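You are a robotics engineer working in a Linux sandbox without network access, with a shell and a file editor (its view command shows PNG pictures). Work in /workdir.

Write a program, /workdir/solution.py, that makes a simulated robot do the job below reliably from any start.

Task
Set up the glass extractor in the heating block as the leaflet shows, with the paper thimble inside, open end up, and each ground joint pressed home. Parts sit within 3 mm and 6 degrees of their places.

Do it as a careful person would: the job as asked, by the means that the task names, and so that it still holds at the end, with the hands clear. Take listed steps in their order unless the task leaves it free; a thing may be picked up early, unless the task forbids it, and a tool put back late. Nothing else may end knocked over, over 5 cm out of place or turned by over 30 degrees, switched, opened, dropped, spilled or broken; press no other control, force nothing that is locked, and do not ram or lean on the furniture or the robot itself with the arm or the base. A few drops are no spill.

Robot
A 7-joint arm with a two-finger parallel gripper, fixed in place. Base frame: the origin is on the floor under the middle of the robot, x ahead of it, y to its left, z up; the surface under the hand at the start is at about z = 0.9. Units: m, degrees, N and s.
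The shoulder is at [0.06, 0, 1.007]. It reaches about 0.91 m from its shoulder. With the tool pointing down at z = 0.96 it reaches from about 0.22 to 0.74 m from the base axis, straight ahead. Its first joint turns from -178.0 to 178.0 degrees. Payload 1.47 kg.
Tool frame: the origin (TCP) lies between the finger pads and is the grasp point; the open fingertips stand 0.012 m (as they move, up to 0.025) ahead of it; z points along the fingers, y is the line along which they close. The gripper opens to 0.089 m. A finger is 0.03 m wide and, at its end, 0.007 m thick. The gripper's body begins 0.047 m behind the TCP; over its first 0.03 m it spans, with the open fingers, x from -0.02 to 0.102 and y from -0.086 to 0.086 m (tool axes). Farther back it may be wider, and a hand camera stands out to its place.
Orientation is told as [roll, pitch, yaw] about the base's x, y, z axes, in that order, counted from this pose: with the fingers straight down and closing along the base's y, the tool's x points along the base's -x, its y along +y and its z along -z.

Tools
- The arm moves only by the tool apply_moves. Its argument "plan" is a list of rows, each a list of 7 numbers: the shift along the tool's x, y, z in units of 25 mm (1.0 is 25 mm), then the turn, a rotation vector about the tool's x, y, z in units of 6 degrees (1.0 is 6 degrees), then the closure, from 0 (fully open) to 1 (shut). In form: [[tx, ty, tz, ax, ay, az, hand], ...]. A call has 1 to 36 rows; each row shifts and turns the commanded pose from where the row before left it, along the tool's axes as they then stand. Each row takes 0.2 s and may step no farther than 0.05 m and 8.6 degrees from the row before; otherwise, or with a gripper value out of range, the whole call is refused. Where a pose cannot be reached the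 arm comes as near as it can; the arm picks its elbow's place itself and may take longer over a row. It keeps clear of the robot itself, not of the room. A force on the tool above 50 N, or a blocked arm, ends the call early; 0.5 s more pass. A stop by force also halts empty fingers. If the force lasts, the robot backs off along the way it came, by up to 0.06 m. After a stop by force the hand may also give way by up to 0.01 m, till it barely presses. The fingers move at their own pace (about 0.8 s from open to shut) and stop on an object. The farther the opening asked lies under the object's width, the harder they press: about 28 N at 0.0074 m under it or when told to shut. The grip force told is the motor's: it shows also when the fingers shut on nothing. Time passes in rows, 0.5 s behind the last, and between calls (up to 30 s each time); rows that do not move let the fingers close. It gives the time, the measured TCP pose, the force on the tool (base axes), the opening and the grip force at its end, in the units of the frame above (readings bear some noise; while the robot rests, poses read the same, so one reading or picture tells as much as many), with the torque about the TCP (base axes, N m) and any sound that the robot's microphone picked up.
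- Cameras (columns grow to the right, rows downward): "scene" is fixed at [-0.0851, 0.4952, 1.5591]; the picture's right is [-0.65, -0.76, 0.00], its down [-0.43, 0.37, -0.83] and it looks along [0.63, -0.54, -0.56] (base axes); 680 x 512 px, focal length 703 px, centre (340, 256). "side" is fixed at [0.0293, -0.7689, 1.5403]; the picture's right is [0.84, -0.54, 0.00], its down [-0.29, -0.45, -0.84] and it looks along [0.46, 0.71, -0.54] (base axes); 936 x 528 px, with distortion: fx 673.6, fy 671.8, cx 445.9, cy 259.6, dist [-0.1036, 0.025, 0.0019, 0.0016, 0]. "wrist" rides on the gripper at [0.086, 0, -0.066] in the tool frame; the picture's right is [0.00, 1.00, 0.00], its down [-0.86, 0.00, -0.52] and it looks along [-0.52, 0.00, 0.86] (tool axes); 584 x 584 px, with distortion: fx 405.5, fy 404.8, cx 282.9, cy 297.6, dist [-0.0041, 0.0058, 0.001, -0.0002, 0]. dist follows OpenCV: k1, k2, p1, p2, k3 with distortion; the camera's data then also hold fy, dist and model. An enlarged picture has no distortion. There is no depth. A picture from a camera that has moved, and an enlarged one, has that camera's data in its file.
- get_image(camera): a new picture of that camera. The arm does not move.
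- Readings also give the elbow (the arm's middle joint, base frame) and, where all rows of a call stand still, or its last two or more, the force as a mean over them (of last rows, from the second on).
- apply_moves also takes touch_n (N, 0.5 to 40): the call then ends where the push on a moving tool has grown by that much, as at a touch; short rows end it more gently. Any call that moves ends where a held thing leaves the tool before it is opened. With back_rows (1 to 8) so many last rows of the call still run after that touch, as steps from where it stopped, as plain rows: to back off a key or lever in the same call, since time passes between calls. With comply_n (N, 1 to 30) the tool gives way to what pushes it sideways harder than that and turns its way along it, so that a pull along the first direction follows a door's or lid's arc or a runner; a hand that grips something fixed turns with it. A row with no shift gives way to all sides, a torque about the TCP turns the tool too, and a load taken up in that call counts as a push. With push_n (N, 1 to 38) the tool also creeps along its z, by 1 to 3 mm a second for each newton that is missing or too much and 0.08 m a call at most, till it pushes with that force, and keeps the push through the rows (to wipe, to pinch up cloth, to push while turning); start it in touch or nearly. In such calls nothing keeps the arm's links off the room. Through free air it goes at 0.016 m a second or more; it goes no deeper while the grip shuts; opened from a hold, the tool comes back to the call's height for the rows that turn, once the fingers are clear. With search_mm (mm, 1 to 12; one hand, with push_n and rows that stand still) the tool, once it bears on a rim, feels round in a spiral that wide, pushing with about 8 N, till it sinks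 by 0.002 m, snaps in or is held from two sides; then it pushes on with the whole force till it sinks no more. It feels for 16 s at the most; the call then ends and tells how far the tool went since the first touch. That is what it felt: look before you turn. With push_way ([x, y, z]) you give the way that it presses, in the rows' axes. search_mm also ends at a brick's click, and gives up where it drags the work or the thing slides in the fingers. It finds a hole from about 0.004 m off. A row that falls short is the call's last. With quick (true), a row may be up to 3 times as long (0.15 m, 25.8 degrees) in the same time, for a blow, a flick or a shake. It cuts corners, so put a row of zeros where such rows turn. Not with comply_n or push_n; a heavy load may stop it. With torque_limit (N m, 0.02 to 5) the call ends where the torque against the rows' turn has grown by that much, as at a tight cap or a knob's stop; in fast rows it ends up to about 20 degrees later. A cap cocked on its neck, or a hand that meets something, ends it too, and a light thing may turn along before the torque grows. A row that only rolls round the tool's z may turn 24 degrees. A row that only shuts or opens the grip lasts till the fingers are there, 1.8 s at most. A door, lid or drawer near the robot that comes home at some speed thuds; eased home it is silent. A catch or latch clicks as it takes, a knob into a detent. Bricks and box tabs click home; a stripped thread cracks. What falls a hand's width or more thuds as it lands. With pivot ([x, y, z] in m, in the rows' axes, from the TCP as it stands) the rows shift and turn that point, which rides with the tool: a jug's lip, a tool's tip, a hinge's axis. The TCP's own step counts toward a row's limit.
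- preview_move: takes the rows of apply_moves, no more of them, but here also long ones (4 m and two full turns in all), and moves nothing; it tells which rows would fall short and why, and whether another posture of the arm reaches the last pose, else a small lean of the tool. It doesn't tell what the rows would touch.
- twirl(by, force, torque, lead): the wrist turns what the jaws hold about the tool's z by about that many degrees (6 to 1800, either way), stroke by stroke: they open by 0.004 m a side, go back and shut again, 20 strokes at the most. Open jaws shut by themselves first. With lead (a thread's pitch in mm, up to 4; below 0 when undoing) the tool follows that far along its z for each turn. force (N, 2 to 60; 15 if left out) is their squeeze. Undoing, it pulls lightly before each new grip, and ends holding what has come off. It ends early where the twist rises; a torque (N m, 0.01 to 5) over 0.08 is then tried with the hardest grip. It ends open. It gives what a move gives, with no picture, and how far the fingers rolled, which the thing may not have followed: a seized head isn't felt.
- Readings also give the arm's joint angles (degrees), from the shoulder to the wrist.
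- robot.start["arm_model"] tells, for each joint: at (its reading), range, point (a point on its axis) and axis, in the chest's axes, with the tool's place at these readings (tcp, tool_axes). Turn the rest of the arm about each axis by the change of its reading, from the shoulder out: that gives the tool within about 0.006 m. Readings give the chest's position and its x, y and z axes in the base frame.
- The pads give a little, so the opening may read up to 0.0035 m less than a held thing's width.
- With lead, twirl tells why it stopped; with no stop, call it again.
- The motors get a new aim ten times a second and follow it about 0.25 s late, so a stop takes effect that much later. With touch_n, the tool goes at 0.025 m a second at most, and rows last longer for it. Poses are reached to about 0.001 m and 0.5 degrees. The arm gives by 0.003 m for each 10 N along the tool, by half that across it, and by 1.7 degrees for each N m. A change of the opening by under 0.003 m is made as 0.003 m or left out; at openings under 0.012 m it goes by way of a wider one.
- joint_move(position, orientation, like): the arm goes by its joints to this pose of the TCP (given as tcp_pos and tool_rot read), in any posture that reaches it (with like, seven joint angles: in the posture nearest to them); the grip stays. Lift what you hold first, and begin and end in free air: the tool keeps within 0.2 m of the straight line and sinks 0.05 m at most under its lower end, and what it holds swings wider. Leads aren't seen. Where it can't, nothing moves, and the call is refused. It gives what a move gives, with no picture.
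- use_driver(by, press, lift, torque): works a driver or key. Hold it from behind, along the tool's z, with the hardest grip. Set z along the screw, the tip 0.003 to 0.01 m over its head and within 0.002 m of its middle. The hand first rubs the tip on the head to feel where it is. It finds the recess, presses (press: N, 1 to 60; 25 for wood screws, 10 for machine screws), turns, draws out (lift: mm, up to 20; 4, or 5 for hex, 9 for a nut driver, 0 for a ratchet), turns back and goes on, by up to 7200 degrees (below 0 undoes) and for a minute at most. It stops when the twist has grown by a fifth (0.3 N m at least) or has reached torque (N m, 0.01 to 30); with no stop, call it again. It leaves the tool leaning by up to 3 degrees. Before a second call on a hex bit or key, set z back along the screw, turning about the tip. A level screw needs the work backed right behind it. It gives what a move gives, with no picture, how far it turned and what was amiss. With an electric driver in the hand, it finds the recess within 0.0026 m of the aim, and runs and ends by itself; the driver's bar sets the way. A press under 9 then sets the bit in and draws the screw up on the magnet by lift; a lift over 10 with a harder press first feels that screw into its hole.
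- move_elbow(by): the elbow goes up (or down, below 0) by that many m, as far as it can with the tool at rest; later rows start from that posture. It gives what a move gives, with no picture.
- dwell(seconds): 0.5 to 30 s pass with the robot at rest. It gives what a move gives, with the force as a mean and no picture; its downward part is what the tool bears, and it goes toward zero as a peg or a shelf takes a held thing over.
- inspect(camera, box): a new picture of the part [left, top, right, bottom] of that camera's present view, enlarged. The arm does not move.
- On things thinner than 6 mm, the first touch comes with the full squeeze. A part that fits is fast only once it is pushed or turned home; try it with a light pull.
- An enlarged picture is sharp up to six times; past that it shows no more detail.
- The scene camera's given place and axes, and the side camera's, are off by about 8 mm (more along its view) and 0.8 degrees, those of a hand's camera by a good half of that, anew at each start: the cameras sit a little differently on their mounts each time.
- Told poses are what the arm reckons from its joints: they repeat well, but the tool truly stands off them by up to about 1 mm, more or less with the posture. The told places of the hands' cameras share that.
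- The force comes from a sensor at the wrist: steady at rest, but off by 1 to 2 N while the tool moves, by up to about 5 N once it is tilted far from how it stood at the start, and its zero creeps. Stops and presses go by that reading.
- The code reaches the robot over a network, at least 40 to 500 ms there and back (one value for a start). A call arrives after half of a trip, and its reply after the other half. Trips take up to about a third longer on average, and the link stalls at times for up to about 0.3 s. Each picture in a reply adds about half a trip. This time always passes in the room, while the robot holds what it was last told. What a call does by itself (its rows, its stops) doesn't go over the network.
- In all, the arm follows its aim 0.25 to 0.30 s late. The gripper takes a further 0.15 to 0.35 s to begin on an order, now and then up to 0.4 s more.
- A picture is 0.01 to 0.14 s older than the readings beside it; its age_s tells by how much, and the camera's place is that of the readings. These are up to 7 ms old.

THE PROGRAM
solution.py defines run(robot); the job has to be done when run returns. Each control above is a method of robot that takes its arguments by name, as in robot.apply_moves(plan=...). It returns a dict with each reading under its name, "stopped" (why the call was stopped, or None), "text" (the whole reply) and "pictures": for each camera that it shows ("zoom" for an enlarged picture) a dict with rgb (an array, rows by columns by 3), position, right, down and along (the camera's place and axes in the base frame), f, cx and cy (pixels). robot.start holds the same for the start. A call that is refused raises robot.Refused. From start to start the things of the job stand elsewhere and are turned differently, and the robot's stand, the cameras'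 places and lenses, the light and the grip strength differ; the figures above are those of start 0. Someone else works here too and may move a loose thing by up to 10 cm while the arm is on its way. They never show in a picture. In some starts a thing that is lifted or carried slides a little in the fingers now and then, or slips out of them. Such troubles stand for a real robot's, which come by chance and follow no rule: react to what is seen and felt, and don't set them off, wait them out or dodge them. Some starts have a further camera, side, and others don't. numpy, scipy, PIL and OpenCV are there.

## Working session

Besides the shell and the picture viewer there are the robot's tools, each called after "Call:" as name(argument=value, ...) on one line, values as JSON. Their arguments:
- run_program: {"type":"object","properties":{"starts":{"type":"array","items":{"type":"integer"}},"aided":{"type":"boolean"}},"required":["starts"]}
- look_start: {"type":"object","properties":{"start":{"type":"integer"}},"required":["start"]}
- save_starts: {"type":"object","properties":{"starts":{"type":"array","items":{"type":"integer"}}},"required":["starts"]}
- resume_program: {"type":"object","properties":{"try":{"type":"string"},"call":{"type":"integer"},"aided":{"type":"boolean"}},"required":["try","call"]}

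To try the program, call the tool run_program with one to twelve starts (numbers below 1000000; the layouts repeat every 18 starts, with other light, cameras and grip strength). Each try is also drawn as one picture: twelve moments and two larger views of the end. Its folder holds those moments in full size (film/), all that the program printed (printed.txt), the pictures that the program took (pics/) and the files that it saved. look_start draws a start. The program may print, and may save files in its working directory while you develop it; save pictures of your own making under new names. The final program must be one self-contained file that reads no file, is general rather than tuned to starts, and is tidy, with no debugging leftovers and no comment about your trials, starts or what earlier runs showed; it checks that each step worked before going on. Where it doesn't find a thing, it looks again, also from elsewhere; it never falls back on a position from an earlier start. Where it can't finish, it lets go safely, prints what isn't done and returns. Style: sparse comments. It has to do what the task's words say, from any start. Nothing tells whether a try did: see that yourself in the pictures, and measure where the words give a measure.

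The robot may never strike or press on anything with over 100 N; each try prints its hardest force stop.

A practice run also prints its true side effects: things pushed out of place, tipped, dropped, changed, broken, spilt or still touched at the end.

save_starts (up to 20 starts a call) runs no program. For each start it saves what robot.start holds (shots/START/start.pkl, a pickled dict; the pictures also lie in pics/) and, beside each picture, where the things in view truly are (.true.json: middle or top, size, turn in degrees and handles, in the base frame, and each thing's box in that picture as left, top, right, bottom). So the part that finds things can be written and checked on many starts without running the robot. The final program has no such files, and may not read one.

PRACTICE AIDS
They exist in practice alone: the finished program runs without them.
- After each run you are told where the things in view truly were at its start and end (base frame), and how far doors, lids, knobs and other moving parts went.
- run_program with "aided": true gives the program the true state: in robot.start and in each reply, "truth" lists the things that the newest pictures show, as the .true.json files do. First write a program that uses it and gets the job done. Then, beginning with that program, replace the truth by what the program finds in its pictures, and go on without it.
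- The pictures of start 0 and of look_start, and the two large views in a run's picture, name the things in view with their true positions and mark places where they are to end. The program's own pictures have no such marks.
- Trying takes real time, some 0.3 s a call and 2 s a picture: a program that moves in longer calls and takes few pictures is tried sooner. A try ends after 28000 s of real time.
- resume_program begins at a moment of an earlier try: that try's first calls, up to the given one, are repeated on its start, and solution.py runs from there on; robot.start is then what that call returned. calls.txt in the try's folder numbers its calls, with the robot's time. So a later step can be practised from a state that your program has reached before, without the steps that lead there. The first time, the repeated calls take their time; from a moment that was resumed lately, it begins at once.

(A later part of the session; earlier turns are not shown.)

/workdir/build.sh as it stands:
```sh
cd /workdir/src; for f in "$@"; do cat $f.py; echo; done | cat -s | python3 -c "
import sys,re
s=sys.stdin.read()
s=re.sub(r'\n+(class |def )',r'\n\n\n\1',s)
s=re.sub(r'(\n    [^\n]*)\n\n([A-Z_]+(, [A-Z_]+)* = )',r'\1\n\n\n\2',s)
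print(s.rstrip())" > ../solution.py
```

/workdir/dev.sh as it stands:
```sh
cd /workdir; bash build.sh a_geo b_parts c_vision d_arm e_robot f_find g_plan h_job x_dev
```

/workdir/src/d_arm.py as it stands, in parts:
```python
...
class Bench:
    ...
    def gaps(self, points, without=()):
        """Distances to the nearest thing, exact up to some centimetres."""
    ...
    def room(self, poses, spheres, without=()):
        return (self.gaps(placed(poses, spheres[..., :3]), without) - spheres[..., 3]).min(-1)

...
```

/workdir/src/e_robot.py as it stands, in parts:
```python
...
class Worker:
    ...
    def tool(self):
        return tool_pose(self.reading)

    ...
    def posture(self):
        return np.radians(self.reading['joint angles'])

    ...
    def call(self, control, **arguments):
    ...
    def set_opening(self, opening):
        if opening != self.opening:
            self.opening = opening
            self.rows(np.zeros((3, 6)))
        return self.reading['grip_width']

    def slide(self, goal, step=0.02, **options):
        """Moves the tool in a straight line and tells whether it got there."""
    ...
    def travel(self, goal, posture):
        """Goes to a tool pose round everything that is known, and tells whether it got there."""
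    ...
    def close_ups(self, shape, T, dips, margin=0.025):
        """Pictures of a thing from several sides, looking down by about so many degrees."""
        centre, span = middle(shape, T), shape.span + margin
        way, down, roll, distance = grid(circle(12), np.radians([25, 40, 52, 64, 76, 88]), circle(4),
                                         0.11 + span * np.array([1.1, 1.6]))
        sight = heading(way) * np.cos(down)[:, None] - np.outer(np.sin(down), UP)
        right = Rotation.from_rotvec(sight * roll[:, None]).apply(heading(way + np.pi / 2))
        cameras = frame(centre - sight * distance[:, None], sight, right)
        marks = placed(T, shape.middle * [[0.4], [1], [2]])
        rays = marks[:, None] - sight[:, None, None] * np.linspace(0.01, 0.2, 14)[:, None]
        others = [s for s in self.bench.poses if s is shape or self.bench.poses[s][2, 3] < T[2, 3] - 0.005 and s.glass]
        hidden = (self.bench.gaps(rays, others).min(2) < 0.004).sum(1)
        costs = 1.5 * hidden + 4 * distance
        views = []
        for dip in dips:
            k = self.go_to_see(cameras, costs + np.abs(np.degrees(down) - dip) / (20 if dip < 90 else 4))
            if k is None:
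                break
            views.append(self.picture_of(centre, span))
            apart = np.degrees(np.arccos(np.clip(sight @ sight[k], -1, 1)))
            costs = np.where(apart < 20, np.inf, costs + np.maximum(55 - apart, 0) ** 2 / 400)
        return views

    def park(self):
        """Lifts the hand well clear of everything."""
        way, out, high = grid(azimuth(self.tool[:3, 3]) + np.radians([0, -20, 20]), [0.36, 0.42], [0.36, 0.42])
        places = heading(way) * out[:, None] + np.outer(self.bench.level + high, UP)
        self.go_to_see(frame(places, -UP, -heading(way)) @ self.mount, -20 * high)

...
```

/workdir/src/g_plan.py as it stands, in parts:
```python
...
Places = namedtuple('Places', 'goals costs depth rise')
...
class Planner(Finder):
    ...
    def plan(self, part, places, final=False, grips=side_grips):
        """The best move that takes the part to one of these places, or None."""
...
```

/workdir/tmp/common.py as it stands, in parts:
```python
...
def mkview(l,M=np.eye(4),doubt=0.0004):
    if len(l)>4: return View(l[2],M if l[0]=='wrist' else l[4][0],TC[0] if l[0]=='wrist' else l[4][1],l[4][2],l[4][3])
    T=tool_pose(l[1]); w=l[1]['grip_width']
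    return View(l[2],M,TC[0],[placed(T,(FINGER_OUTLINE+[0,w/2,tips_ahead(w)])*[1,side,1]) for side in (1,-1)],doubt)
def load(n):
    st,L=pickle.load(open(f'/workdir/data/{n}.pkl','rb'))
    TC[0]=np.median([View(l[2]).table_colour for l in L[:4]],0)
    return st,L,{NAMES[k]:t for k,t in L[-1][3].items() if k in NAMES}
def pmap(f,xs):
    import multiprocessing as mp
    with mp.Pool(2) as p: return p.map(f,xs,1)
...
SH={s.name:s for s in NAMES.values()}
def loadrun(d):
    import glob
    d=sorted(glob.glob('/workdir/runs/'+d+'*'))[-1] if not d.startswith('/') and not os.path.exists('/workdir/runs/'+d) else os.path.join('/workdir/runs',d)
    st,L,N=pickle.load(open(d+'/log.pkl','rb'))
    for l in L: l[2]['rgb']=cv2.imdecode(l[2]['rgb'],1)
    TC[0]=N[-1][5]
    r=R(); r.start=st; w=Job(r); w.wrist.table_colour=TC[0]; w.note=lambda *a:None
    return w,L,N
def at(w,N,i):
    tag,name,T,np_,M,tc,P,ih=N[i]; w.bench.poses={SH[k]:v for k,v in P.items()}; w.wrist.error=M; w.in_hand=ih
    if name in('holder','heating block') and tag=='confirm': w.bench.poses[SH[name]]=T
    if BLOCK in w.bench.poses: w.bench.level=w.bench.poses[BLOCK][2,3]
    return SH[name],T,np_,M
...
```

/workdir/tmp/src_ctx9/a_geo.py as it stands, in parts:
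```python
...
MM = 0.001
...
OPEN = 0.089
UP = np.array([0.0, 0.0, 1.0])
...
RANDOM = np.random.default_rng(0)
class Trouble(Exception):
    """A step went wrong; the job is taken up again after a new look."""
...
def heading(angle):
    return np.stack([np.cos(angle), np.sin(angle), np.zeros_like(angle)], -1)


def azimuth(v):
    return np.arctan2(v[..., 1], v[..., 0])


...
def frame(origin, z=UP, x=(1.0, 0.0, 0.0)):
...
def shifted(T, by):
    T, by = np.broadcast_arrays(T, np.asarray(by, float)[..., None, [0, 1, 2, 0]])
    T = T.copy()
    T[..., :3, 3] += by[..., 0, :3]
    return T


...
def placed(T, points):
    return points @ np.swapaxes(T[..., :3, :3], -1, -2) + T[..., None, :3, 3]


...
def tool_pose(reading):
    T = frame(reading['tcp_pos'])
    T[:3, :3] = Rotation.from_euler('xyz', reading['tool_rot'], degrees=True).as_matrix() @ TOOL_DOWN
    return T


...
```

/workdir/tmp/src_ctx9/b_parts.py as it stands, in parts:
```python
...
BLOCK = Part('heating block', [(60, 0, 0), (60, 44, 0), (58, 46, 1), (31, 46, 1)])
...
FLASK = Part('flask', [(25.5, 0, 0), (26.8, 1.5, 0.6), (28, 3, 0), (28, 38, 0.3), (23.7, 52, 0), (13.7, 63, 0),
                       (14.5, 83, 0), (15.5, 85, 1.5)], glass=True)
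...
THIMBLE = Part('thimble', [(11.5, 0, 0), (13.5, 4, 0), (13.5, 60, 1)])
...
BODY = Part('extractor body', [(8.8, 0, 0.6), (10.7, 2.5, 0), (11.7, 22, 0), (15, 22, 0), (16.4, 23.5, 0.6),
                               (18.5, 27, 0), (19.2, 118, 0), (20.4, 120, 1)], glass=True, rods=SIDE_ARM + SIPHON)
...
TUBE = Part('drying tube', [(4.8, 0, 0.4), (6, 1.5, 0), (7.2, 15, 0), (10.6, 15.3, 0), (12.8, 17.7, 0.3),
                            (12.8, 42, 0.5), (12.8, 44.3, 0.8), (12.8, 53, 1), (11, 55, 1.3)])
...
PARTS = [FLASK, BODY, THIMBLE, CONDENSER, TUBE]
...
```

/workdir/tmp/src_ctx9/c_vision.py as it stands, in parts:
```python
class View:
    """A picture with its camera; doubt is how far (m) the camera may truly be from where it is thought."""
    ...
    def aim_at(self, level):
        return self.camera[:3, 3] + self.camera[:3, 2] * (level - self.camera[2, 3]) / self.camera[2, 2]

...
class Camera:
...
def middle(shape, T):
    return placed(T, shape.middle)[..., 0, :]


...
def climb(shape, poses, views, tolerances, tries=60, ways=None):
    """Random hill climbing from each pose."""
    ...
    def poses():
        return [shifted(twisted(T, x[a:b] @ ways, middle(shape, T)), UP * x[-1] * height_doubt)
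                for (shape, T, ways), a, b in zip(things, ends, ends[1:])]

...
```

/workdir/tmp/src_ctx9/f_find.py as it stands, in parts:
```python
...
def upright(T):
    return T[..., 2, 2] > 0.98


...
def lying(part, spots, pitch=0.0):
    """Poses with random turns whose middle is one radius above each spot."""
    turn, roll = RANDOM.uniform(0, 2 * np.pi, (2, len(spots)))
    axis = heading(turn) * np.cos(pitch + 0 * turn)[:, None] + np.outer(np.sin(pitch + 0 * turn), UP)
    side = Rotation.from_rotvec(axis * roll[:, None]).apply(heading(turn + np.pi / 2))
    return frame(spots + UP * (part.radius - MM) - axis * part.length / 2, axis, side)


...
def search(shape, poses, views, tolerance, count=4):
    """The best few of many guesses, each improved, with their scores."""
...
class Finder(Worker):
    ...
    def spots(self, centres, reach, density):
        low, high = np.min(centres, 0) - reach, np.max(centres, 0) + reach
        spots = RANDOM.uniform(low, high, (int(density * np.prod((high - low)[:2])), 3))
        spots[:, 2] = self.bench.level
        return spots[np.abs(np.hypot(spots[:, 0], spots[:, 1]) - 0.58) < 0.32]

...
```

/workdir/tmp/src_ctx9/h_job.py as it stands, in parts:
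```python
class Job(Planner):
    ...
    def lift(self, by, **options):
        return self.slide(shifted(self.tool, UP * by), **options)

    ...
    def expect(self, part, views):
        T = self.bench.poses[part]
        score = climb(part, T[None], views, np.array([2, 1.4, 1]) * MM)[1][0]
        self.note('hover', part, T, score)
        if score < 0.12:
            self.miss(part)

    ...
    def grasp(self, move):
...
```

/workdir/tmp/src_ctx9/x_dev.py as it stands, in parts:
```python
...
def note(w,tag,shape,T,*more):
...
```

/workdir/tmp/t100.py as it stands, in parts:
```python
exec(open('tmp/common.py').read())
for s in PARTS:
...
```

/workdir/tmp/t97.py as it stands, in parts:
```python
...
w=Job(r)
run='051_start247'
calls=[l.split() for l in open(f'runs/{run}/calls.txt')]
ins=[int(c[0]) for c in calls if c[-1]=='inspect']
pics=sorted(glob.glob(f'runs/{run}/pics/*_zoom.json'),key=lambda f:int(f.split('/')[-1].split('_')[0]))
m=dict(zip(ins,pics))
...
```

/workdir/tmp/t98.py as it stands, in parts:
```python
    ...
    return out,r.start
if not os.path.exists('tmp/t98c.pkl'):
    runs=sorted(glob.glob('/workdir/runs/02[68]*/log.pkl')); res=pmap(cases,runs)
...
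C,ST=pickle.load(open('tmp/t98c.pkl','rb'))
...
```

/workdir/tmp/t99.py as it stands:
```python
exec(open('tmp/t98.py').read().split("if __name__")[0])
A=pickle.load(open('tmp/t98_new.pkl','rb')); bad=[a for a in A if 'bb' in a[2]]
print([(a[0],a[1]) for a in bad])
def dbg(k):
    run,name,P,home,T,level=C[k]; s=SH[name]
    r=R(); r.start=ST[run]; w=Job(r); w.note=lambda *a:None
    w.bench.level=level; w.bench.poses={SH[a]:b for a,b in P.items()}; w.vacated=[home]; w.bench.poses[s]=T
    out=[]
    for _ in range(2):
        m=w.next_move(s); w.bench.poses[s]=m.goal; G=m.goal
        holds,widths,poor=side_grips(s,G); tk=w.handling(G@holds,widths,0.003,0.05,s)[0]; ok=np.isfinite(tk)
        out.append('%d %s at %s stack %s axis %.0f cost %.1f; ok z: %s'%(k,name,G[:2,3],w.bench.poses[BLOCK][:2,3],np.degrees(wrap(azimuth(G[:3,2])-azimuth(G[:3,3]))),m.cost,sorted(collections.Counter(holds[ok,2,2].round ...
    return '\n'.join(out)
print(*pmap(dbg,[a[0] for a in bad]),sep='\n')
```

```bash
cd /workdir && python3 - <<'E'
s=open('tmp/t98.py').read()
s=s.replace("w.vacated=[home]; w.bench.poses[s]=T","w.vacated=[c[3] for c in C[:k+1:4] if c[0]==run]; w.bench.poses[s]=T")
open('tmp/t98.py','w').write(s)
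s=open('tmp/t99.py').read()
s=s.replace("w.vacated=[home]; w.bench.poses[s]=T","w.vacated=[c[3] for c in C[:k+1:4] if c[0]==run]; w.bench.poses[s]=T")
open('tmp/t99.py','w').write(s)
E
time python3 tmp/t98.py tmp/t98_new.pkl tmp/t98_old.pkl; python3 tmp/t99.py
```

```text
69 [(('body', 'bsF'), 12), (('condenser', 'bsF'), 10), (('flask', 'bsF'), 1), (('thimble', 'bsF'), 18), (('tube', 'bsF'), 28)] 8.200539436927537
[]

real	4m52.757s
user	9m4.850s
sys	0m22.346s
```

```bash
cd /workdir && cat > tmp/t101.py <<'E'
exec(open('tmp/common.py').read())
import glob,json
from PIL import Image
run='051_start247'
calls=[l.split() for l in open(f'runs/{run}/calls.txt')]
ins=[int(c[0]) for c in calls if c[-1]=='inspect']
pics=sorted(glob.glob(f'runs/{run}/pics/*_zoom.json'),key=lambda f:int(f.split('/')[-1].split('_')[0]))
m=dict(zip(ins,pics))
def view(c):
    d=json.load(open(m[c])); d['rgb']=np.asarray(Image.open(m[c].replace('json','png')).convert('RGB')); return View(d)
for c in (284,310,336,362,388,503,529,555,581,695,833):
    v=view(c); ray=v.camera[:3,3]+0; 
    p=v.aim_at(0.9135); spots=p+RANDOM.uniform(-0.015,0.015,(3000,3))*[1,1,0]; spots[:,2]=0.901
    P,s=search(THIMBLE.fallen,lying(THIMBLE,spots),[v],3*MM); T=P[0]
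    print(c,middle(THIMBLE,T).round(3),*['%.2f'%climb(mod,X[None],[v],np.array([2,1.4,1])*MM)[1][0] for X in (T,shifted(T,np.cross(T[:3,2],UP)*0.02),shifted(T,T[:3,2]*0.03)) for mod in (THIMBLE,THIMBLE.fallen)])
print('logs')
for f in sorted(glob.glob('runs/0[34]*/log.pkl')):
    N=pickle.load(open(f,'rb'))[2]
    idx=[i for i,x in enumerate(N) if x[0]=='hover' and not upright(x[2]) and not SH[x[1]].rods]
    if not idx: continue
    w,L,N=loadrun(f.split('/')[1])
    for i in idx:
        s,T,n,M=at(w,N,i); v=mkview(L[n-1],M)
        print(f.split('/')[1],s.name,*['%.2f'%climb(mod,X[None],[v],np.array([2,1.4,1])*MM)[1][0] for X in (T,shifted(T,np.cross(T[:3,2],UP)*0.02),shifted(T,T[:3,2]*0.03)) for mod in (s,s.fallen)])
E
python3 tmp/t101.py 2>&1 | cut -c1-120 | head -90
```

```text
284 [0.63 0.21 0.91] 0.12 0.37 -0.09 0.01 -0.05 0.08
310 [0.63 0.19 0.91] 0.13 0.37 -0.12 0.07 -0.03 0.06
336 [0.63 0.19 0.91] 0.14 0.39 -0.09 0.04 -0.05 0.05
362 [0.64 0.21 0.91] 0.13 0.40 -0.05 0.04 -0.05 0.02
388 [0.62 0.23 0.91] 0.11 0.38 -0.09 -0.03 -0.05 0.04
503 [0.62 0.18 0.91] 0.06 0.37 -0.10 0.02 0.06 0.08
529 [0.62 0.18 0.92] 0.07 0.36 -0.08 0.13 0.06 0.07
555 [0.62 0.19 0.91] 0.08 0.35 -0.12 0.06 0.05 0.05
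581 [0.62 0.18 0.91] 0.08 0.38 -0.11 0.05 0.06 0.07
695 [0.62 0.17 0.91] 0.06 0.36 -0.10 0.06 0.06 0.07
833 [0.62 0.19 0.91] 0.07 0.37 -0.13 -0.01 0.06 0.09
logs
030_start2 flask 0.28 0.47 -0.02 0.05 -0.01 0.09
030_start2 flask 0.21 0.45 -0.06 0.04 -0.02 0.04
030_start2 flask 0.14 0.37 -0.10 -0.02 -0.06 0.02
030_start21 flask 0.45 0.54 -0.09 -0.06 0.02 0.12
030_start21 drying tube 0.34 0.58 0.14 0.16 -0.01 -0.07
030_start7 flask 0.45 0.53 -0.10 0.03 -0.03 0.18
030_start7 thimble 0.40 0.48 -0.01 -0.06 0.02 -0.08
030_start7 drying tube 0.44 0.52 0.04 0.11 -0.08 -0.18
031_start12 flask 0.42 0.52 -0.06 -0.03 0.02 0.10
031_start12 flask 0.45 0.53 -0.09 0.10 0.03 0.15
031_start12 thimble 0.53 0.32 -0.11 0.09 -0.02 -0.05
031_start12 drying tube 0.43 0.62 0.24 0.32 -0.07 -0.03
031_start12 drying tube 0.37 0.58 0.05 0.12 -0.12 -0.16
031_start19 flask 0.48 0.51 -0.04 -0.02 -0.02 0.10
031_start19 drying tube 0.41 0.61 0.23 0.32 -0.07 0.30
031_start19 drying tube 0.38 0.63 0.06 0.22 -0.10 -0.13
031_start2 flask 0.17 0.27 -0.12 -0.02 -0.05 0.04
031_start2 thimble -0.14 -0.11 -0.15 -0.11 -0.03 -0.04
031_start2 thimble 0.50 0.28 -0.15 -0.00 0.01 0.04
031_start2 drying tube 0.37 0.57 0.22 0.31 -0.08 0.21
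031_start2 drying tube 0.31 0.52 0.04 0.01 -0.13 -0.14
031_start4 flask 0.19 0.37 -0.04 0.11 -0.03 -0.02
031_start4 drying tube 0.42 0.60 0.25 0.33 -0.11 -0.08
031_start4 drying tube 0.33 0.52 0.01 0.02 -0.12 -0.15
034_start60 thimble 0.40 0.45 -0.14 -0.04 0.00 -0.03
043_start12 flask 0.46 0.47 -0.17 0.01 0.03 0.15
043_start16 thimble 0.59 0.52 -0.10 0.05 0.01 -0.07
```

```bash
cd /workdir && python3 - <<'E'
def sub(f,a,b):
    s=open(f).read(); assert s.count(a)==1,(f,a,s.count(a)); open(f,'w').write(s.replace(a,b))
sub('src/h_job.py','''        score = climb(part, T[None], views, np.array([2, 1.4, 1]) * MM)[1][0]
        self.note('hover', part, T, score)
        if score < 0.12:
''','''        model = part if upright(T) else part.fallen
        score = climb(model, T[None], views, np.array([2, 1.4, 1]) * MM)[1][0]
        self.note('hover', part, T, score)
        if score < (0.12 if model is part else 0.22):
''')
E
cat > tmp/t102.py <<'E'
# look poses with and without the filled hand
exec(open('tmp/common.py').read())
import collections
C,ST=pickle.load(open('tmp/t98c.pkl','rb'))
class Fake:
    class Refused(Exception): pass
    def __init__(s,st): s.start=st; s.log=[]
    def joint_move(s,position,orientation,like):
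        s.log.append(like); return dict(s.start,**{'tcp_pos':position,'tool_rot':orientation,'joint angles':like,'text':'','stopped':None})
_empty=empty
def one(k):
    global empty
    run,name,P,home,T,level=C[k]; out=[]
    for filled in (0,1):
        empty=_empty if filled else hand
        w=Job(Fake(ST[run])); w.note=lambda *a:None; w.bench.level=level; w.bench.poses={SH[a]:b for a,b in P.items()}
        w.picture_of=lambda c,s:(w.tool,np.degrees(np.arcsin(-(w.tool@w.mount)[2,2])).round(),w.bench.room(w.tool[None],_empty(OPEN))[0])
        s=SH[name]; top=PARTS[PARTS.index(s)-1]
        looks=[(BLOCK,[65,65]),(BLOCK,[35]*4)]+([] if s is FLASK else [(top,[90] if top is THIMBLE else [52,52,52,88] if top.rods else [65,65])])
        if s is TUBE: looks+=[(BODY,[52,52,52,88])]
        w.park()
        for sh,dips in looks:
            V=w.close_ups(sh,w.bench.poses[sh],dips)
            out.append(((name.split()[-1],sh.name.split()[-1],len(dips),filled),len(V),[v[1] for v in V],min([v[2] for v in V]+[1])))
    return out
A=sum(pmap(one,range(0,len(C),4)),[])
for key in sorted({a[0] for a in A}):
    B=[a for a in A if a[0]==key]
    print(key,'n',min(a[1] for a in B),'%.1f'%np.mean([a[1] for a in B]),'dips',sorted(collections.Counter(int(x) for a in B for x in a[2]).items()),'straddling',sum(a[3]<0.015 for a in B),'/',len(B))
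E
time python3 tmp/t102.py
```

```text
('body', 'block', 2, 0) n 2 2.0 dips [(64, 30)] straddling 0 / 15
('body', 'block', 2, 1) n 2 2.0 dips [(64, 30)] straddling 0 / 15
('body', 'block', 4, 0) n 4 4.0 dips [(40, 59), (64, 1)] straddling 0 / 15
('body', 'block', 4, 1) n 4 4.0 dips [(40, 59), (64, 1)] straddling 0 / 15
('body', 'flask', 2, 0) n 2 2.0 dips [(64, 30)] straddling 0 / 15
('body', 'flask', 2, 1) n 2 2.0 dips [(64, 30)] straddling 0 / 15
('condenser', 'block', 2, 0) n 2 2.0 dips [(64, 30)] straddling 15 / 15
('condenser', 'block', 2, 1) n 2 2.0 dips [(52, 12), (64, 18)] straddling 0 / 15
('condenser', 'block', 4, 0) n 4 4.0 dips [(40, 59), (64, 1)] straddling 14 / 15
('condenser', 'block', 4, 1) n 4 4.0 dips [(25, 1), (40, 59)] straddling 0 / 15
('condenser', 'thimble', 1, 0) n 1 1.0 dips [(88, 15)] straddling 15 / 15
('condenser', 'thimble', 1, 1) n 1 1.0 dips [(88, 15)] straddling 0 / 15
('flask', 'block', 2, 0) n 2 2.0 dips [(64, 30)] straddling 0 / 15
('flask', 'block', 2, 1) n 2 2.0 dips [(64, 30)] straddling 0 / 15
('flask', 'block', 4, 0) n 4 4.0 dips [(40, 59), (64, 1)] straddling 0 / 15
('flask', 'block', 4, 1) n 4 4.0 dips [(40, 59), (64, 1)] straddling 0 / 15
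('thimble', 'block', 2, 0) n 2 2.0 dips [(64, 30)] straddling 15 / 15
('thimble', 'block', 2, 1) n 2 2.0 dips [(52, 12), (64, 18)] straddling 0 / 15
('thimble', 'block', 4, 0) n 4 4.0 dips [(40, 59), (64, 1)] straddling 14 / 15
('thimble', 'block', 4, 1) n 4 4.0 dips [(25, 1), (40, 59)] straddling 0 / 15
('thimble', 'body', 4, 0) n 4 4.0 dips [(52, 45), (64, 5), (76, 2), (88, 8)] straddling 0 / 15
('thimble', 'body', 4, 1) n 4 4.0 dips [(52, 44), (64, 10), (76, 1), (88, 5)] straddling 0 / 15
('tube', 'block', 2, 0) n 2 2.0 dips [(40, 2), (52, 1), (64, 27)] straddling 0 / 15
('tube', 'block', 2, 1) n 2 2.0 dips [(40, 2), (52, 2), (64, 26)] straddling 0 / 15
('tube', 'block', 4, 0) n 4 4.0 dips [(25, 2), (40, 58)] straddling 0 / 15
('tube', 'block', 4, 1) n 4 4.0 dips [(25, 4), (40, 56)] straddling 0 / 15
('tube', 'body', 4, 0) n 4 4.0 dips [(25, 27), (52, 18), (76, 1), (88, 14)] straddling 14 / 15
('tube', 'body', 4, 1) n 4 4.0 dips [(25, 43), (52, 2), (76, 1), (88, 14)] straddling 0 / 15
('tube', 'condenser', 4, 0) n 4 4.0 dips [(40, 2), (52, 43), (64, 5), (76, 5), (88, 5)] straddling 0 / 15
('tube', 'condenser', 4, 1) n 4 4.0 dips [(40, 2), (52, 43), (64, 6), (76, 4), (88, 5)] straddling 0 / 15
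real	1m18.418s
user	2m30.526s
sys	0m1.144s
```

```bash
cd /workdir && bash dev.sh && python3 -c "import solution"
```

```text
(no output)
```

Call:
run_program(starts=[247,235,255,217,100,96,103,92,102,95], aided=true)

```text
start 247: the program ran to its end; ended at 753 s after 416 calls; force stops 0; side effects: none; picture: runs/052_start247/film.png
truly, at the start (base frame, m): heating block middle [0.472, 0.169, 0.923], turned 10.0 degrees; extraction flask middle [0.574, 0.31, 0.942], turned 86.0 degrees; paper thimble middle [0.491, 0.298, 0.93], turned 27.0 degrees; extractor body middle [0.572, -0.28, 0.918], turned 61.0 degrees; coil condenser middle [0.541, 0.015, 0.915], turned -143.0 degrees; drying tube middle [0.553, -0.195, 0.948], turned -69.0 degrees
truly, at the end (base frame, m): heating block middle [0.472, 0.169, 0.923], turned 10.0 degrees; extraction flask middle [0.473, 0.169, 0.956], turned 71.0 degrees; paper thimble middle [0.472, 0.169, 1.041], turned 5.0 degrees; extractor body middle [0.476, 0.17, 1.037], turned 10.0 degrees; coil condenser middle [0.47, 0.181, 1.135], turned 11.0 degrees; drying tube middle [0.473, 0.169, 1.207], turned -25.0 degrees
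truly, parts that move: jet pump knob turns from 0 (shut) to 180 (open) degrees: 0 at the start, 0 to 0 on the way, 0 at the end
Setback: the condenser slipped out of the fingers.
The extractor is set up.

start 235: the program ran to its end; ended at 995 s after 584 calls; force stops 0; side effects: none; picture: runs/052_start235/film.png
truly, at the start (base frame, m): heating block middle [0.476, -0.062, 0.923], turned 96.0 degrees; extraction flask middle [0.554, 0.327, 0.942], turned -40.0 degrees; paper thimble middle [0.54, 0.185, 0.93], turned 21.0 degrees; extractor body middle [0.628, 0.094, 0.918], turned -32.0 degrees; coil condenser middle [0.522, 0.051, 0.915], turned -48.0 degrees; drying tube middle [0.617, -0.258, 0.948], turned -85.0 degrees
truly, at the end (base frame, m): heating block middle [0.476, -0.062, 0.923], turned 96.0 degrees; extraction flask middle [0.475, -0.062, 0.956], turned -85.0 degrees; paper thimble middle [0.476, -0.062, 1.041], turned -3.0 degrees; extractor body middle [0.475, -0.058, 1.037], turned 96.0 degrees; coil condenser middle [0.463, -0.063, 1.135], turned 95.0 degrees; drying tube middle [0.475, -0.062, 1.207], turned -61.0 degrees
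Setback: the extractor body slipped out of the fingers.
Setback: the condenser slipped out of the fingers.
Setback: the condenser slipped out of the fingers.
The extractor is set up.

start 255: the program ran to its end; ended at 775 s after 451 calls; force stops 0; side effects: none; picture: runs/052_start255/film.png
truly, at the start (base frame, m): heating block middle [0.372, -0.404, 0.923], turned -107.0 degrees; extraction flask middle [0.461, -0.251, 0.942], turned 115.0 degrees; paper thimble middle [0.563, -0.326, 0.93], turned 175.0 degrees; extractor body middle [0.114, -0.769, 0.918], turned -58.0 degrees; coil condenser middle [-0.015, -0.675, 0.915], turned -74.0 degrees; drying tube middle [0.072, -0.691, 0.948], turned -155.0 degrees
truly, at the end (base frame, m): heating block middle [0.372, -0.404, 0.923], turned -107.0 degrees; extraction flask middle [0.371, -0.404, 0.956], turned 100.0 degrees; paper thimble middle [0.371, -0.403, 1.041], turned 152.0 degrees; extractor body middle [0.37, -0.407, 1.037], turned -106.0 degrees; coil condenser middle [0.384, -0.407, 1.135], turned -106.0 degrees; drying tube middle [0.372, -0.404, 1.207], turned -125.0 degrees
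truly, parts that move: jet pump knob turns from 0 (shut) to 180 (open) degrees: 0 at the start, 0 to 0 on the way, 0 at the end
Setback: the label on the block cannot be read.
The extractor is set up.

start 217: the program ran to its end; ended at 743 s after 479 calls; force stops 0; side effects: none; picture: runs/052_start217/film.png
truly, at the start (base frame, m): heating block middle [0.476, -0.062, 0.923], turned 96.0 degrees; extraction flask middle [0.554, 0.327, 0.942], turned -40.0 degrees; paper thimble middle [0.54, 0.185, 0.93], turned 21.0 degrees; extractor body middle [0.628, 0.094, 0.918], turned -32.0 degrees; coil condenser middle [0.522, 0.051, 0.915], turned -48.0 degrees; drying tube middle [0.617, -0.258, 0.948], turned -85.0 degrees; glassware holder middle [0.609, -0.178, 0.918], turned -85.0 degrees
truly, at the end (base frame, m): heating block middle [0.476, -0.062, 0.923], turned 96.0 degrees; extraction flask middle [0.475, -0.061, 0.956], turned -85.0 degrees; paper thimble middle [0.474, -0.062, 1.041], turned -8.0 degrees; extractor body middle [0.475, -0.058, 1.037], turned 96.0 degrees; coil condenser middle [0.463, -0.063, 1.135], turned 96.0 degrees; drying tube middle [0.475, -0.061, 1.207], turned -70.0 degrees
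truly, parts that move: jet pump knob turns from 0 (shut) to 180 (open) degrees: 0 at the start, 0 to 0 on the way, 0 at the end
Setback: the condenser slipped out of the fingers.
The extractor is set up.

start 100: the program ran to its end; ended at 740 s after 403 calls; force stops 0; side effects: none; picture: runs/052_start100/film.png
truly, at the start (base frame, m): heating block middle [0.544, 0.027, 0.923], turned -13.0 degrees; extraction flask middle [0.575, 0.197, 0.942], turned -39.0 degrees; paper thimble middle [0.473, 0.182, 0.93], turned -30.0 degrees; extractor body middle [0.383, -0.148, 0.917], turned -13.0 degrees; coil condenser middle [0.485, -0.346, 0.918], turned 69.0 degrees; drying tube middle [0.428, -0.283, 0.948], turned -99.0 degrees; glassware holder middle [0.441, -0.204, 0.918], turned -99.0 degrees
truly, at the end (base frame, m): heating block middle [0.544, 0.027, 0.923], turned -13.0 degrees; extraction flask middle [0.544, 0.027, 0.956], turned -54.0 degrees; paper thimble middle [0.543, 0.027, 1.041], turned -46.0 degrees; extractor body middle [0.547, 0.026, 1.037], turned -14.0 degrees; coil condenser middle [0.546, 0.039, 1.135], turned -13.0 degrees; drying tube middle [0.544, 0.027, 1.207], turned -55.0 degrees
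The extractor is set up.

start 96: the program ran to its end; ended at 736 s after 468 calls; force stops 0; side effects: none; picture: runs/052_start96/film.png
truly, at the start (base frame, m): heating block middle [0.497, 0.102, 0.923], turned 101.0 degrees; extraction flask middle [0.429, 0.259, 0.942], turned -133.0 degrees; paper thimble middle [0.369, 0.138, 0.93], turned 6.0 degrees; extractor body middle [0.397, -0.286, 0.918], turned 133.0 degrees; coil condenser middle [0.307, -0.262, 0.923], turned -5.0 degrees; drying tube middle [0.371, -0.211, 0.948], turned -82.0 degrees; leaflet middle [0.725, 0.237, 1.033], turned -95.0 degrees
truly, at the end (base frame, m): heating block middle [0.497, 0.102, 0.923], turned 101.0 degrees; extraction flask middle [0.497, 0.102, 0.956], turned -149.0 degrees; paper thimble middle [0.497, 0.102, 1.041], turned 7.0 degrees; extractor body middle [0.497, 0.106, 1.037], turned 101.0 degrees; coil condenser middle [0.485, 0.1, 1.135], turned 101.0 degrees; drying tube middle [0.497, 0.102, 1.207], turned -42.0 degrees
truly, parts that move: jet pump knob turns from 0 (shut) to 180 (open) degrees: 0 at the start, 0 to 0 on the way, 0 at the end
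Setback: the extractor body slipped out of the fingers.
The extractor is set up.

start 103: the program ran to its end; ended at 597 s after 366 calls; force stops 0; side effects: none; picture: runs/052_start103/film.png
truly, at the start (base frame, m): heating block middle [0.472, 0.169, 0.923], turned 10.0 degrees; extraction flask middle [0.574, 0.31, 0.942], turned 86.0 degrees; paper thimble middle [0.491, 0.298, 0.93], turned 27.0 degrees; extractor body middle [0.572, -0.28, 0.918], turned 61.0 degrees; coil condenser middle [0.541, 0.015, 0.915], turned -143.0 degrees; drying tube middle [0.553, -0.195, 0.948], turned -69.0 degrees; glassware holder middle [0.524, -0.12, 0.918], turned -69.0 degrees
truly, at the end (base frame, m): heating block middle [0.472, 0.169, 0.923], turned 10.0 degrees; extraction flask middle [0.472, 0.169, 0.956], turned 71.0 degrees; paper thimble middle [0.472, 0.171, 1.041], turned 1.0 degrees; extractor body middle [0.476, 0.17, 1.037], turned 9.0 degrees; coil condenser middle [0.47, 0.181, 1.135], turned 10.0 degrees; drying tube middle [0.472, 0.169, 1.207], turned -27.0 degrees
truly, parts that move: jet pump knob turns from 0 (shut) to 180 (open) degrees: 0 at the start, 0 to 0 on the way, 0 at the end
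The extractor is set up.

start 92: the program ran to its end; ended at 719 s after 368 calls; force stops 0; side effects: none; picture: runs/052_start92/film.png
truly, at the start (base frame, m): heating block middle [0.469, -0.04, 0.923], turned -84.0 degrees; extraction flask middle [0.552, 0.178, 0.942], turned 158.0 degrees; paper thimble middle [0.609, 0.048, 0.93], turned 4.0 degrees; extractor body middle [0.681, -0.066, 0.918], turned 8.0 degrees; coil condenser middle [0.69, -0.261, 0.915], turned -14.0 degrees; drying tube middle [0.595, -0.239, 0.948], turned -90.0 degrees; glassware holder middle [0.595, -0.159, 0.918], turned -90.0 degrees
truly, at the end (base frame, m): heating block middle [0.469, -0.04, 0.923], turned -84.0 degrees; extraction flask middle [0.468, -0.041, 0.956], turned 128.0 degrees; paper thimble middle [0.469, -0.041, 1.041], turned -2.0 degrees; extractor body middle [0.469, -0.044, 1.037], turned -85.0 degrees; coil condenser middle [0.481, -0.04, 1.135], turned -85.0 degrees; drying tube middle [0.468, -0.041, 1.207], turned -75.0 degrees
truly, parts that move: jet pump knob turns from 0 (shut) to 180 (open) degrees: 0 at the start, 0 to 0 on the way, 0 at the end
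The extractor is set up.

start 102: the program ran to its end; ended at 584 s after 375 calls; force stops 0; side effects: none; picture: runs/052_start102/film.png
truly, at the start (base frame, m): heating block middle [0.538, 0.044, 0.923], turned -129.0 degrees; extraction flask middle [0.612, 0.22, 0.942], turned -130.0 degrees; paper thimble middle [0.489, 0.353, 0.93], turned -126.0 degrees; extractor body middle [0.594, -0.3, 0.918], turned 139.0 degrees; coil condenser middle [0.46, -0.175, 0.915], turned 40.0 degrees; drying tube middle [0.514, -0.32, 0.948], turned -105.0 degrees
truly, at the end (base frame, m): heating block middle [0.538, 0.044, 0.923], turned -129.0 degrees; extraction flask middle [0.537, 0.045, 0.956], turned -145.0 degrees; paper thimble middle [0.539, 0.045, 1.041], turned -153.0 degrees; extractor body middle [0.535, 0.042, 1.037], turned -128.0 degrees; coil condenser middle [0.547, 0.037, 1.135], turned -128.0 degrees; drying tube middle [0.537, 0.045, 1.207], turned -60.0 degrees
truly, parts that move: jet pump knob turns from 0 (shut) to 180 (open) degrees: 0 at the start, 0 to 0 on the way, 0 at the end
The extractor is set up.

start 95: the program ran to its end; ended at 593 s after 363 calls; force stops 0; side effects: none; picture: runs/052_start95/film.png
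truly, at the start (base frame, m): heating block middle [0.411, -0.041, 0.923], turned 151.0 degrees; extraction flask middle [0.548, -0.099, 0.942], turned -138.0 degrees; paper thimble middle [0.457, 0.121, 0.93], turned 85.0 degrees; extractor body middle [0.38, -0.384, 0.918], turned 156.0 degrees; coil condenser middle [0.364, -0.235, 0.915], turned 118.0 degrees; drying tube middle [0.527, -0.408, 0.948], turned -100.0 degrees; glassware holder middle [0.541, -0.329, 0.918], turned -100.0 degrees
truly, at the end (base frame, m): heating block middle [0.411, -0.041, 0.923], turned 151.0 degrees; extraction flask middle [0.41, -0.041, 0.956], turned -138.0 degrees; paper thimble middle [0.409, -0.041, 1.041], turned 46.0 degrees; extractor body middle [0.407, -0.039, 1.037], turned 151.0 degrees; coil condenser middle [0.404, -0.052, 1.135], turned 150.0 degrees; drying tube middle [0.41, -0.041, 1.207], turned -69.0 degrees
The extractor is set up.
```

```bash
cd /workdir && cat > tmp/t103.py <<'E'
import glob,re,sys,numpy as np
for pat in sys.argv[1:]:
    B=[];Th=[];Bl=[]
    for f in sorted(glob.glob(f'runs/{pat}*/log.txt')):
        L=[l for l in open(f) if re.match(r'\d+ t\d+',l)]
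        stage=None
        for a,b in zip(L,L[1:]):
            if ' confirm condenser' in a and ' confirm body' in b and stage in('condenser','tube'):
                m=re.search(r'dyaw (\S+).* (\S+)$',b)
                if m: B.append((float(m[1]),float(m[2])))
            if ' move ' in a: stage=a.split()[4]
            if ' lower thimble' in a and ' confirm thimble' in b: Th.append((float(b.split()[-1]),re.search(r'e\[(.*?)\]',b) and np.linalg.norm(np.array(re.search(r'e\[(.*?)\]',b)[1].split(),float))))
            if ' confirm block' in b and stage: Bl.append(b.strip()[b.index('e['):] if 'e[' in b else '')
    print(pat,'body under condenser',B); print('thimble',[(a,round(float(b),1) if b else b) for a,b in Th]); print(*Bl[:8],sep='\n')
E
python3 tmp/t103.py 052 043 | cut -c1-700; grep -h -E 'EXC|REFUSED|like off|peak' runs/052_*/log.txt | cut -c1-160
```

```text
052 body under condenser [(-0.1, 1.32), (0.2, 1.55), (0.3, 1.39), (1.3, 1.29), (2.4, 0.88), (1.0, 1.38), (6.9, 0.67), (-0.0, 1.53), (-1.5, 1.26), (-0.0, 1.49)]
thimble [(1.7, 0.9), (1.71, 1.0), (1.72, 0.6), (1.69, 1.2), (1.65, 0.8), (1.72, 1.1), (1.56, 2.0), (1.71, 0.6), (1.72, 0.8), (1.68, 1.1)]
e[-0.5  0.3 -0.5] dyaw 0.0 tilt 0.0/0 2.10
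e[-0.  -0.2 -0.6] dyaw 0.0 tilt 0.0/0 1.67
e[ 0.2 -0.2 -0.6] dyaw 0.0 tilt 0.0/0 1.77
e[ 0.  -0.1 -0.6] dyaw 0.0 tilt 0.0/0 1.98
e[-0.  -0.7 -0.6] dyaw -0.0 tilt 0.0/0 1.76
e[ 0.1 -0.2 -0.1] dyaw 0.5 tilt 0.0/0 1.93
043 body under condenser [(1.3, 1.63), (0.0, 1.6), (-0.7, 1.2), (-0.4, 1.17)]
thimble [(1.72, 1.8), (2.02, 0.8), (1.74, 1.1), (1.67, 0.5), (1.68, 0.5)]
e[1.7 1.1 0.6] dyaw 0.5 tilt 0.0/0 2.51
e[0.3 0.5 0.4] dyaw 0.5 tilt 0.0/0 2.26
e[0.5 0.8 0.4] dyaw 0.0 tilt 0.0/0 2.24
e[ 0.4 -0.4 -0.4] dyaw 0.5 tilt 0.0/0 2.04
   #393 jm like off 27 [ 28.   1.  -2.  44. -39. 110.  -0.] [3.1, 1.7, 25.1, 43.6, -40.1, 110.5, 0.4] None
   #394 jm like off 52 [ 70.   1. -16.  44. -95. 113.  -1.] [21.5, 1.9, 36.3, 43.5, -98.9, 114.7, -1.1] None
peak MB 360 cpu 125
   REFUSED joint_move it found no way there; nothing moved [8.3, 16.4, -4.4, 43.3, 1.0, 115.1, 4.8] [ 44.  29.  -7.  44. -57. 124.  25.] [0.5456, 0.045, 1.2737]
peak MB 305 cpu 114
peak MB 291 cpu 118
   #221 jm like off 5 [ 15.   6.   5.  77. -20. 105. -25.] [14.5, 4.1, 5.2, 82.3, -20.5, 100.4, -23.2] the held thing left the tool; the commanded pose is now t
peak MB 334 cpu 152
   #345 jm like off 9 [ 11.  11.   6.  81. -16. 100. -25.] [9.9, 8.1, 5.8, 90.0, -15.5, 92.1, -23.0] the held thing left the tool; the commanded pose is now the
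peak MB 333 cpu 173
peak MB 294 cpu 126
peak MB 309 cpu 160
   REFUSED joint_move it found no way there; nothing moved [1.1, 3.1, 6.3, 49.0, -8.4, 125.0, -117.5] [-43.  13.  -1.  52.  55. 128. -33.] [0.4392, 0.0107, 1.32
peak MB 301 cpu 117
peak MB 300 cpu 114
   #116 jm like off 2 [-13.  28.  -3.  65. -33. 123. 101.] [-12.3, 27.7, -4.6, 64.2, -32.2, 123.4, 100.5] the held thing left the tool; the commanded pose is no
   #459 jm like off 28 [ 49.  -0.   2.  65. -52. 111.  18.] [20.7, -0.2, 29.7, 64.8, -51.8, 110.9, 17.8] None
peak MB 328 cpu 154
```

```bash
cd /workdir && sed -n 180,192p runs/051_start247/calls.txt; grep -n -E 'label|calibrated|survey|trouble' runs/052_start255/log.txt | head -30 | cut -c1-150
```

```text
180 338.8 s apply_moves
181 340.5 s apply_moves
182 341.5 s apply_moves
183 343.1 s apply_moves
184 344.9 s apply_moves
185 346.6 s joint_move
186 348.9 s dwell
187 351.3 s apply_moves
188 352.5 s joint_move
189 354.1 s joint_move
190 355.4 s joint_move
191 355.8 s inspect
192 357.4 s joint_move
1:0 t15 p16 survey block e[ -93.7 -356.9    0. ] dyaw 60.2 tilt 0.0/0 0.36
2:1 t15 p16 survey holder e[-0.8 -3.9  0. ] dyaw 1.3 tilt 0.0/0 0.89
3:2 t15 p16 survey leaflet e[-0. -7.  0.] tilt 0.0/0 0.86
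4:3 t15 p16 survey condenser e[-0.1  3.2 11.7] dyaw 178.8 tilt 88.6/90 0.42
5:4 t15 p16 survey flask e[-1.  -0.8  1.5] tilt 0.0/0 0.46
6:5 t15 p16 survey thimble e[ 0.4 -0.3  1. ] tilt 0.0/0 0.57
7:6 t15 p16 survey body e[-191.     1.8   -0.9] dyaw 108.1 tilt 89.7/89 0.37
8:7 t100 p28 trouble block  the label on the block cannot be read
9:8 t118 p44 survey block e[1.9 0.4 0.2] dyaw 167.2 tilt 0.0/0 0.55
10:9 t118 p44 survey holder e[1.6 0.8 0.2] dyaw 0.5 tilt 0.0/0 1.04
11:10 t118 p44 survey leaflet e[1.5 0.8 0.2] tilt 0.0/0 0.96
12:11 t118 p44 survey condenser e[ 0.   8.7 -8.6] dyaw -5.6 tilt 91.8/90 0.43
13:12 t118 p44 survey flask e[-0.1  0.9  0.7] tilt 0.0/0 0.46
14:13 t118 p44 survey thimble e[1.2 1.5 0.2] tilt 0.0/0 0.57
15:14 t118 p44 survey body e[-1.3  6.   0.8] dyaw -179.6 tilt 87.7/89 0.35
16:15 t163 p48 calibrated block e[ 0.6  1.1 -0.4] dyaw 0.5 tilt 0.0/0 0
```

```bash
cd /workdir && sed -i 's/0.11 + span \* np.array(\[1.1, 1.6\])/0.11 + span * np.array([1.1, 1.6, 2.3])/' src/e_robot.py && sed -i 's/for filled in (0,1)/for filled in (1,)/' tmp/t102.py && time python3 tmp/t102.py
```

```text
('body', 'block', 2, 1) n 2 2.0 dips [(64, 30)] straddling 0 / 15
('body', 'block', 4, 1) n 4 4.0 dips [(40, 59), (64, 1)] straddling 0 / 15
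('body', 'flask', 2, 1) n 2 2.0 dips [(64, 30)] straddling 0 / 15
('condenser', 'block', 2, 1) n 2 2.0 dips [(52, 1), (64, 29)] straddling 0 / 15
('condenser', 'block', 4, 1) n 4 4.0 dips [(25, 1), (40, 59)] straddling 0 / 15
('condenser', 'thimble', 1, 1) n 1 1.0 dips [(88, 15)] straddling 0 / 15
('flask', 'block', 2, 1) n 2 2.0 dips [(64, 30)] straddling 0 / 15
('flask', 'block', 4, 1) n 4 4.0 dips [(40, 59), (64, 1)] straddling 0 / 15
('thimble', 'block', 2, 1) n 2 2.0 dips [(52, 1), (64, 29)] straddling 0 / 15
('thimble', 'block', 4, 1) n 4 4.0 dips [(25, 1), (40, 59)] straddling 0 / 15
('thimble', 'body', 4, 1) n 4 4.0 dips [(52, 45), (64, 10), (76, 1), (88, 4)] straddling 0 / 15
('tube', 'block', 2, 1) n 2 2.0 dips [(64, 30)] straddling 0 / 15
('tube', 'block', 4, 1) n 4 4.0 dips [(25, 2), (40, 58)] straddling 0 / 15
('tube', 'body', 4, 1) n 4 4.0 dips [(25, 44), (52, 1), (88, 15)] straddling 0 / 15
('tube', 'condenser', 4, 1) n 4 4.0 dips [(40, 1), (52, 44), (64, 2), (76, 6), (88, 7)] straddling 0 / 15
real	0m38.695s
user	1m13.329s
sys	0m1.468s
```

```bash
cd /workdir && ls -d runs/*/log.txt | cut -d/ -f2 | cut -c1-3 | uniq -c | tr '\n' ' '; python3 tmp/t103.py 03 04 | grep 'body under' | cut -c1-1200; grep -A3 -B3 'dyaw 6.9\|dyaw 2.4' runs/052_*/log.txt | grep -A1 -B2 'confirm body' | cut -c1-170 | head -30
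```

```text
      4 020       6 021       6 022       8 023       6 024       8 025       8 026       7 028       8 029       4 030       4 031       4 032       8 033      10 034       2 035      12 036       4 043      10 052 03 body under condenser [(0.3, 1.51), (-0.1, 1.53), (-0.6, 1.58), (-0.4, 1.28), (0.1, 1.59), (-0.0, 1.6), (-0.6, 1.01), (-0.3, 1.43), (1.6, 1.78), (-2.7, 1.39), (1.3, 1.32), (0.1, 1.55), (0.4, 1.45), (1.1, 1.46), (0.6, 1.41), (-0.5, 0.91), (-0.3, 1.2), (0.9, 1.0), (0.6, 1.24), (-1.2, 1.3), (0.4, 1.18), (-1.5, 1.3), (-0.2, 1.14), (-0.5, 1.23), (-0.1, 1.19), (-0.3, 1.27), (1.4, 1.71), (1.1, 1.28), (-0.1, 1.18), (-166.7, 1.12), (0.6, 1.45), (-0.3, 1.47), (-0.6, 1.16), (-0.4, 0.96)]
04 body under condenser [(1.3, 1.63), (0.0, 1.6), (-0.7, 1.2), (-0.4, 1.17)]
runs/052_start235/log.txt-   #500 push_n=22 z 1.2004 F [-0.6, 1.6, 19.6] M [-0.02, 0.27, 0.01] w 0.0211 27.30 heard: snap
runs/052_start235/log.txt-84 t875 p176 confirm condenser e[ 0.5 -0.8 -1.1] dyaw -0.2 tilt 0.0/0 2.44
runs/052_start235/log.txt:85 t905 p180 confirm body e[-0.5  3.4 -0.6] dyaw 2.4 tilt 0.0/0 0.88
runs/052_start235/log.txt-86 t920 p182 confirm tube e[-0.1 -0.2 -0.1] tilt 0.0/0 2.17
--
runs/052_start255/log.txt-   #361 push_n=22 z 1.2044 F [0.0, 0.6, 18.4] M [-0.18, -0.1, 0.0] w 0.0215 27.90 heard: snap
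runs/052_start255/log.txt-69 t656 p141 confirm condenser e[ 0.2  1.3 -0.9] dyaw 0.1 tilt 0.0/0 1.91
runs/052_start255/log.txt:70 t690 p145 confirm body e[ 2.1  5.9 -0.4] dyaw 6.9 tilt 0.0/0 0.67
runs/052_start255/log.txt-71 t702 p147 confirm tube e[2.2 0.5 0.1] tilt 0.0/0 1.31
```

```bash
cd /workdir && cat > src/x_drop3.py <<'E'
_carry=Job.carry; TODO=[THIMBLE,TUBE]
def carry(job,move):
    part=move.part
    if part not in TODO: return _carry(job,move)
    TODO.remove(part); B=job.bench.poses[BLOCK]; rng=np.random.default_rng(int(abs(B[0,3])*1e6))
    here=job.bench.poses[part][:3,3]; way=azimuth(here-B[:3,3])+rng.uniform(-0.9,0.9,60)
    spots=B[:3,3]+heading(way)*rng.uniform(0.095,0.125,(60,1))+UP*0.02
    axis=heading(way+np.pi+rng.uniform(-1.2,1.2,60))
    goals=np.array([frame(s-a*part.length/2,a,x) for s,a in zip(spots,axis) for x in (UP,np.cross(UP,a),-UP,-np.cross(UP,a))])
    goals=goals[job.bench.gaps(placed(goals,part.skin),[part]).min(1)>0.003]
    m=job.plan(part,Places(goals,rng.uniform(0,3,len(goals)),0.0,0.045)) if len(goals) else None
    if not m: return _carry(job,move)
    job.grasp(m); job.lift(0.05); job.travel(shifted(m.goal@m.grip,UP*m.rise),m.over_goal); job.slide(m.goal@m.grip)
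    job.held=None; job.set_opening(m.opening); job.call('dwell',seconds=2); job.lift(0.06)
    raise Trouble('test: laid down the '+part.name)
Job.carry=carry
E
bash build.sh a_geo b_parts c_vision d_arm e_robot f_find g_plan h_job x_dev x_drop3 && python3 -c "import solution"
```

```text
(no output)
```

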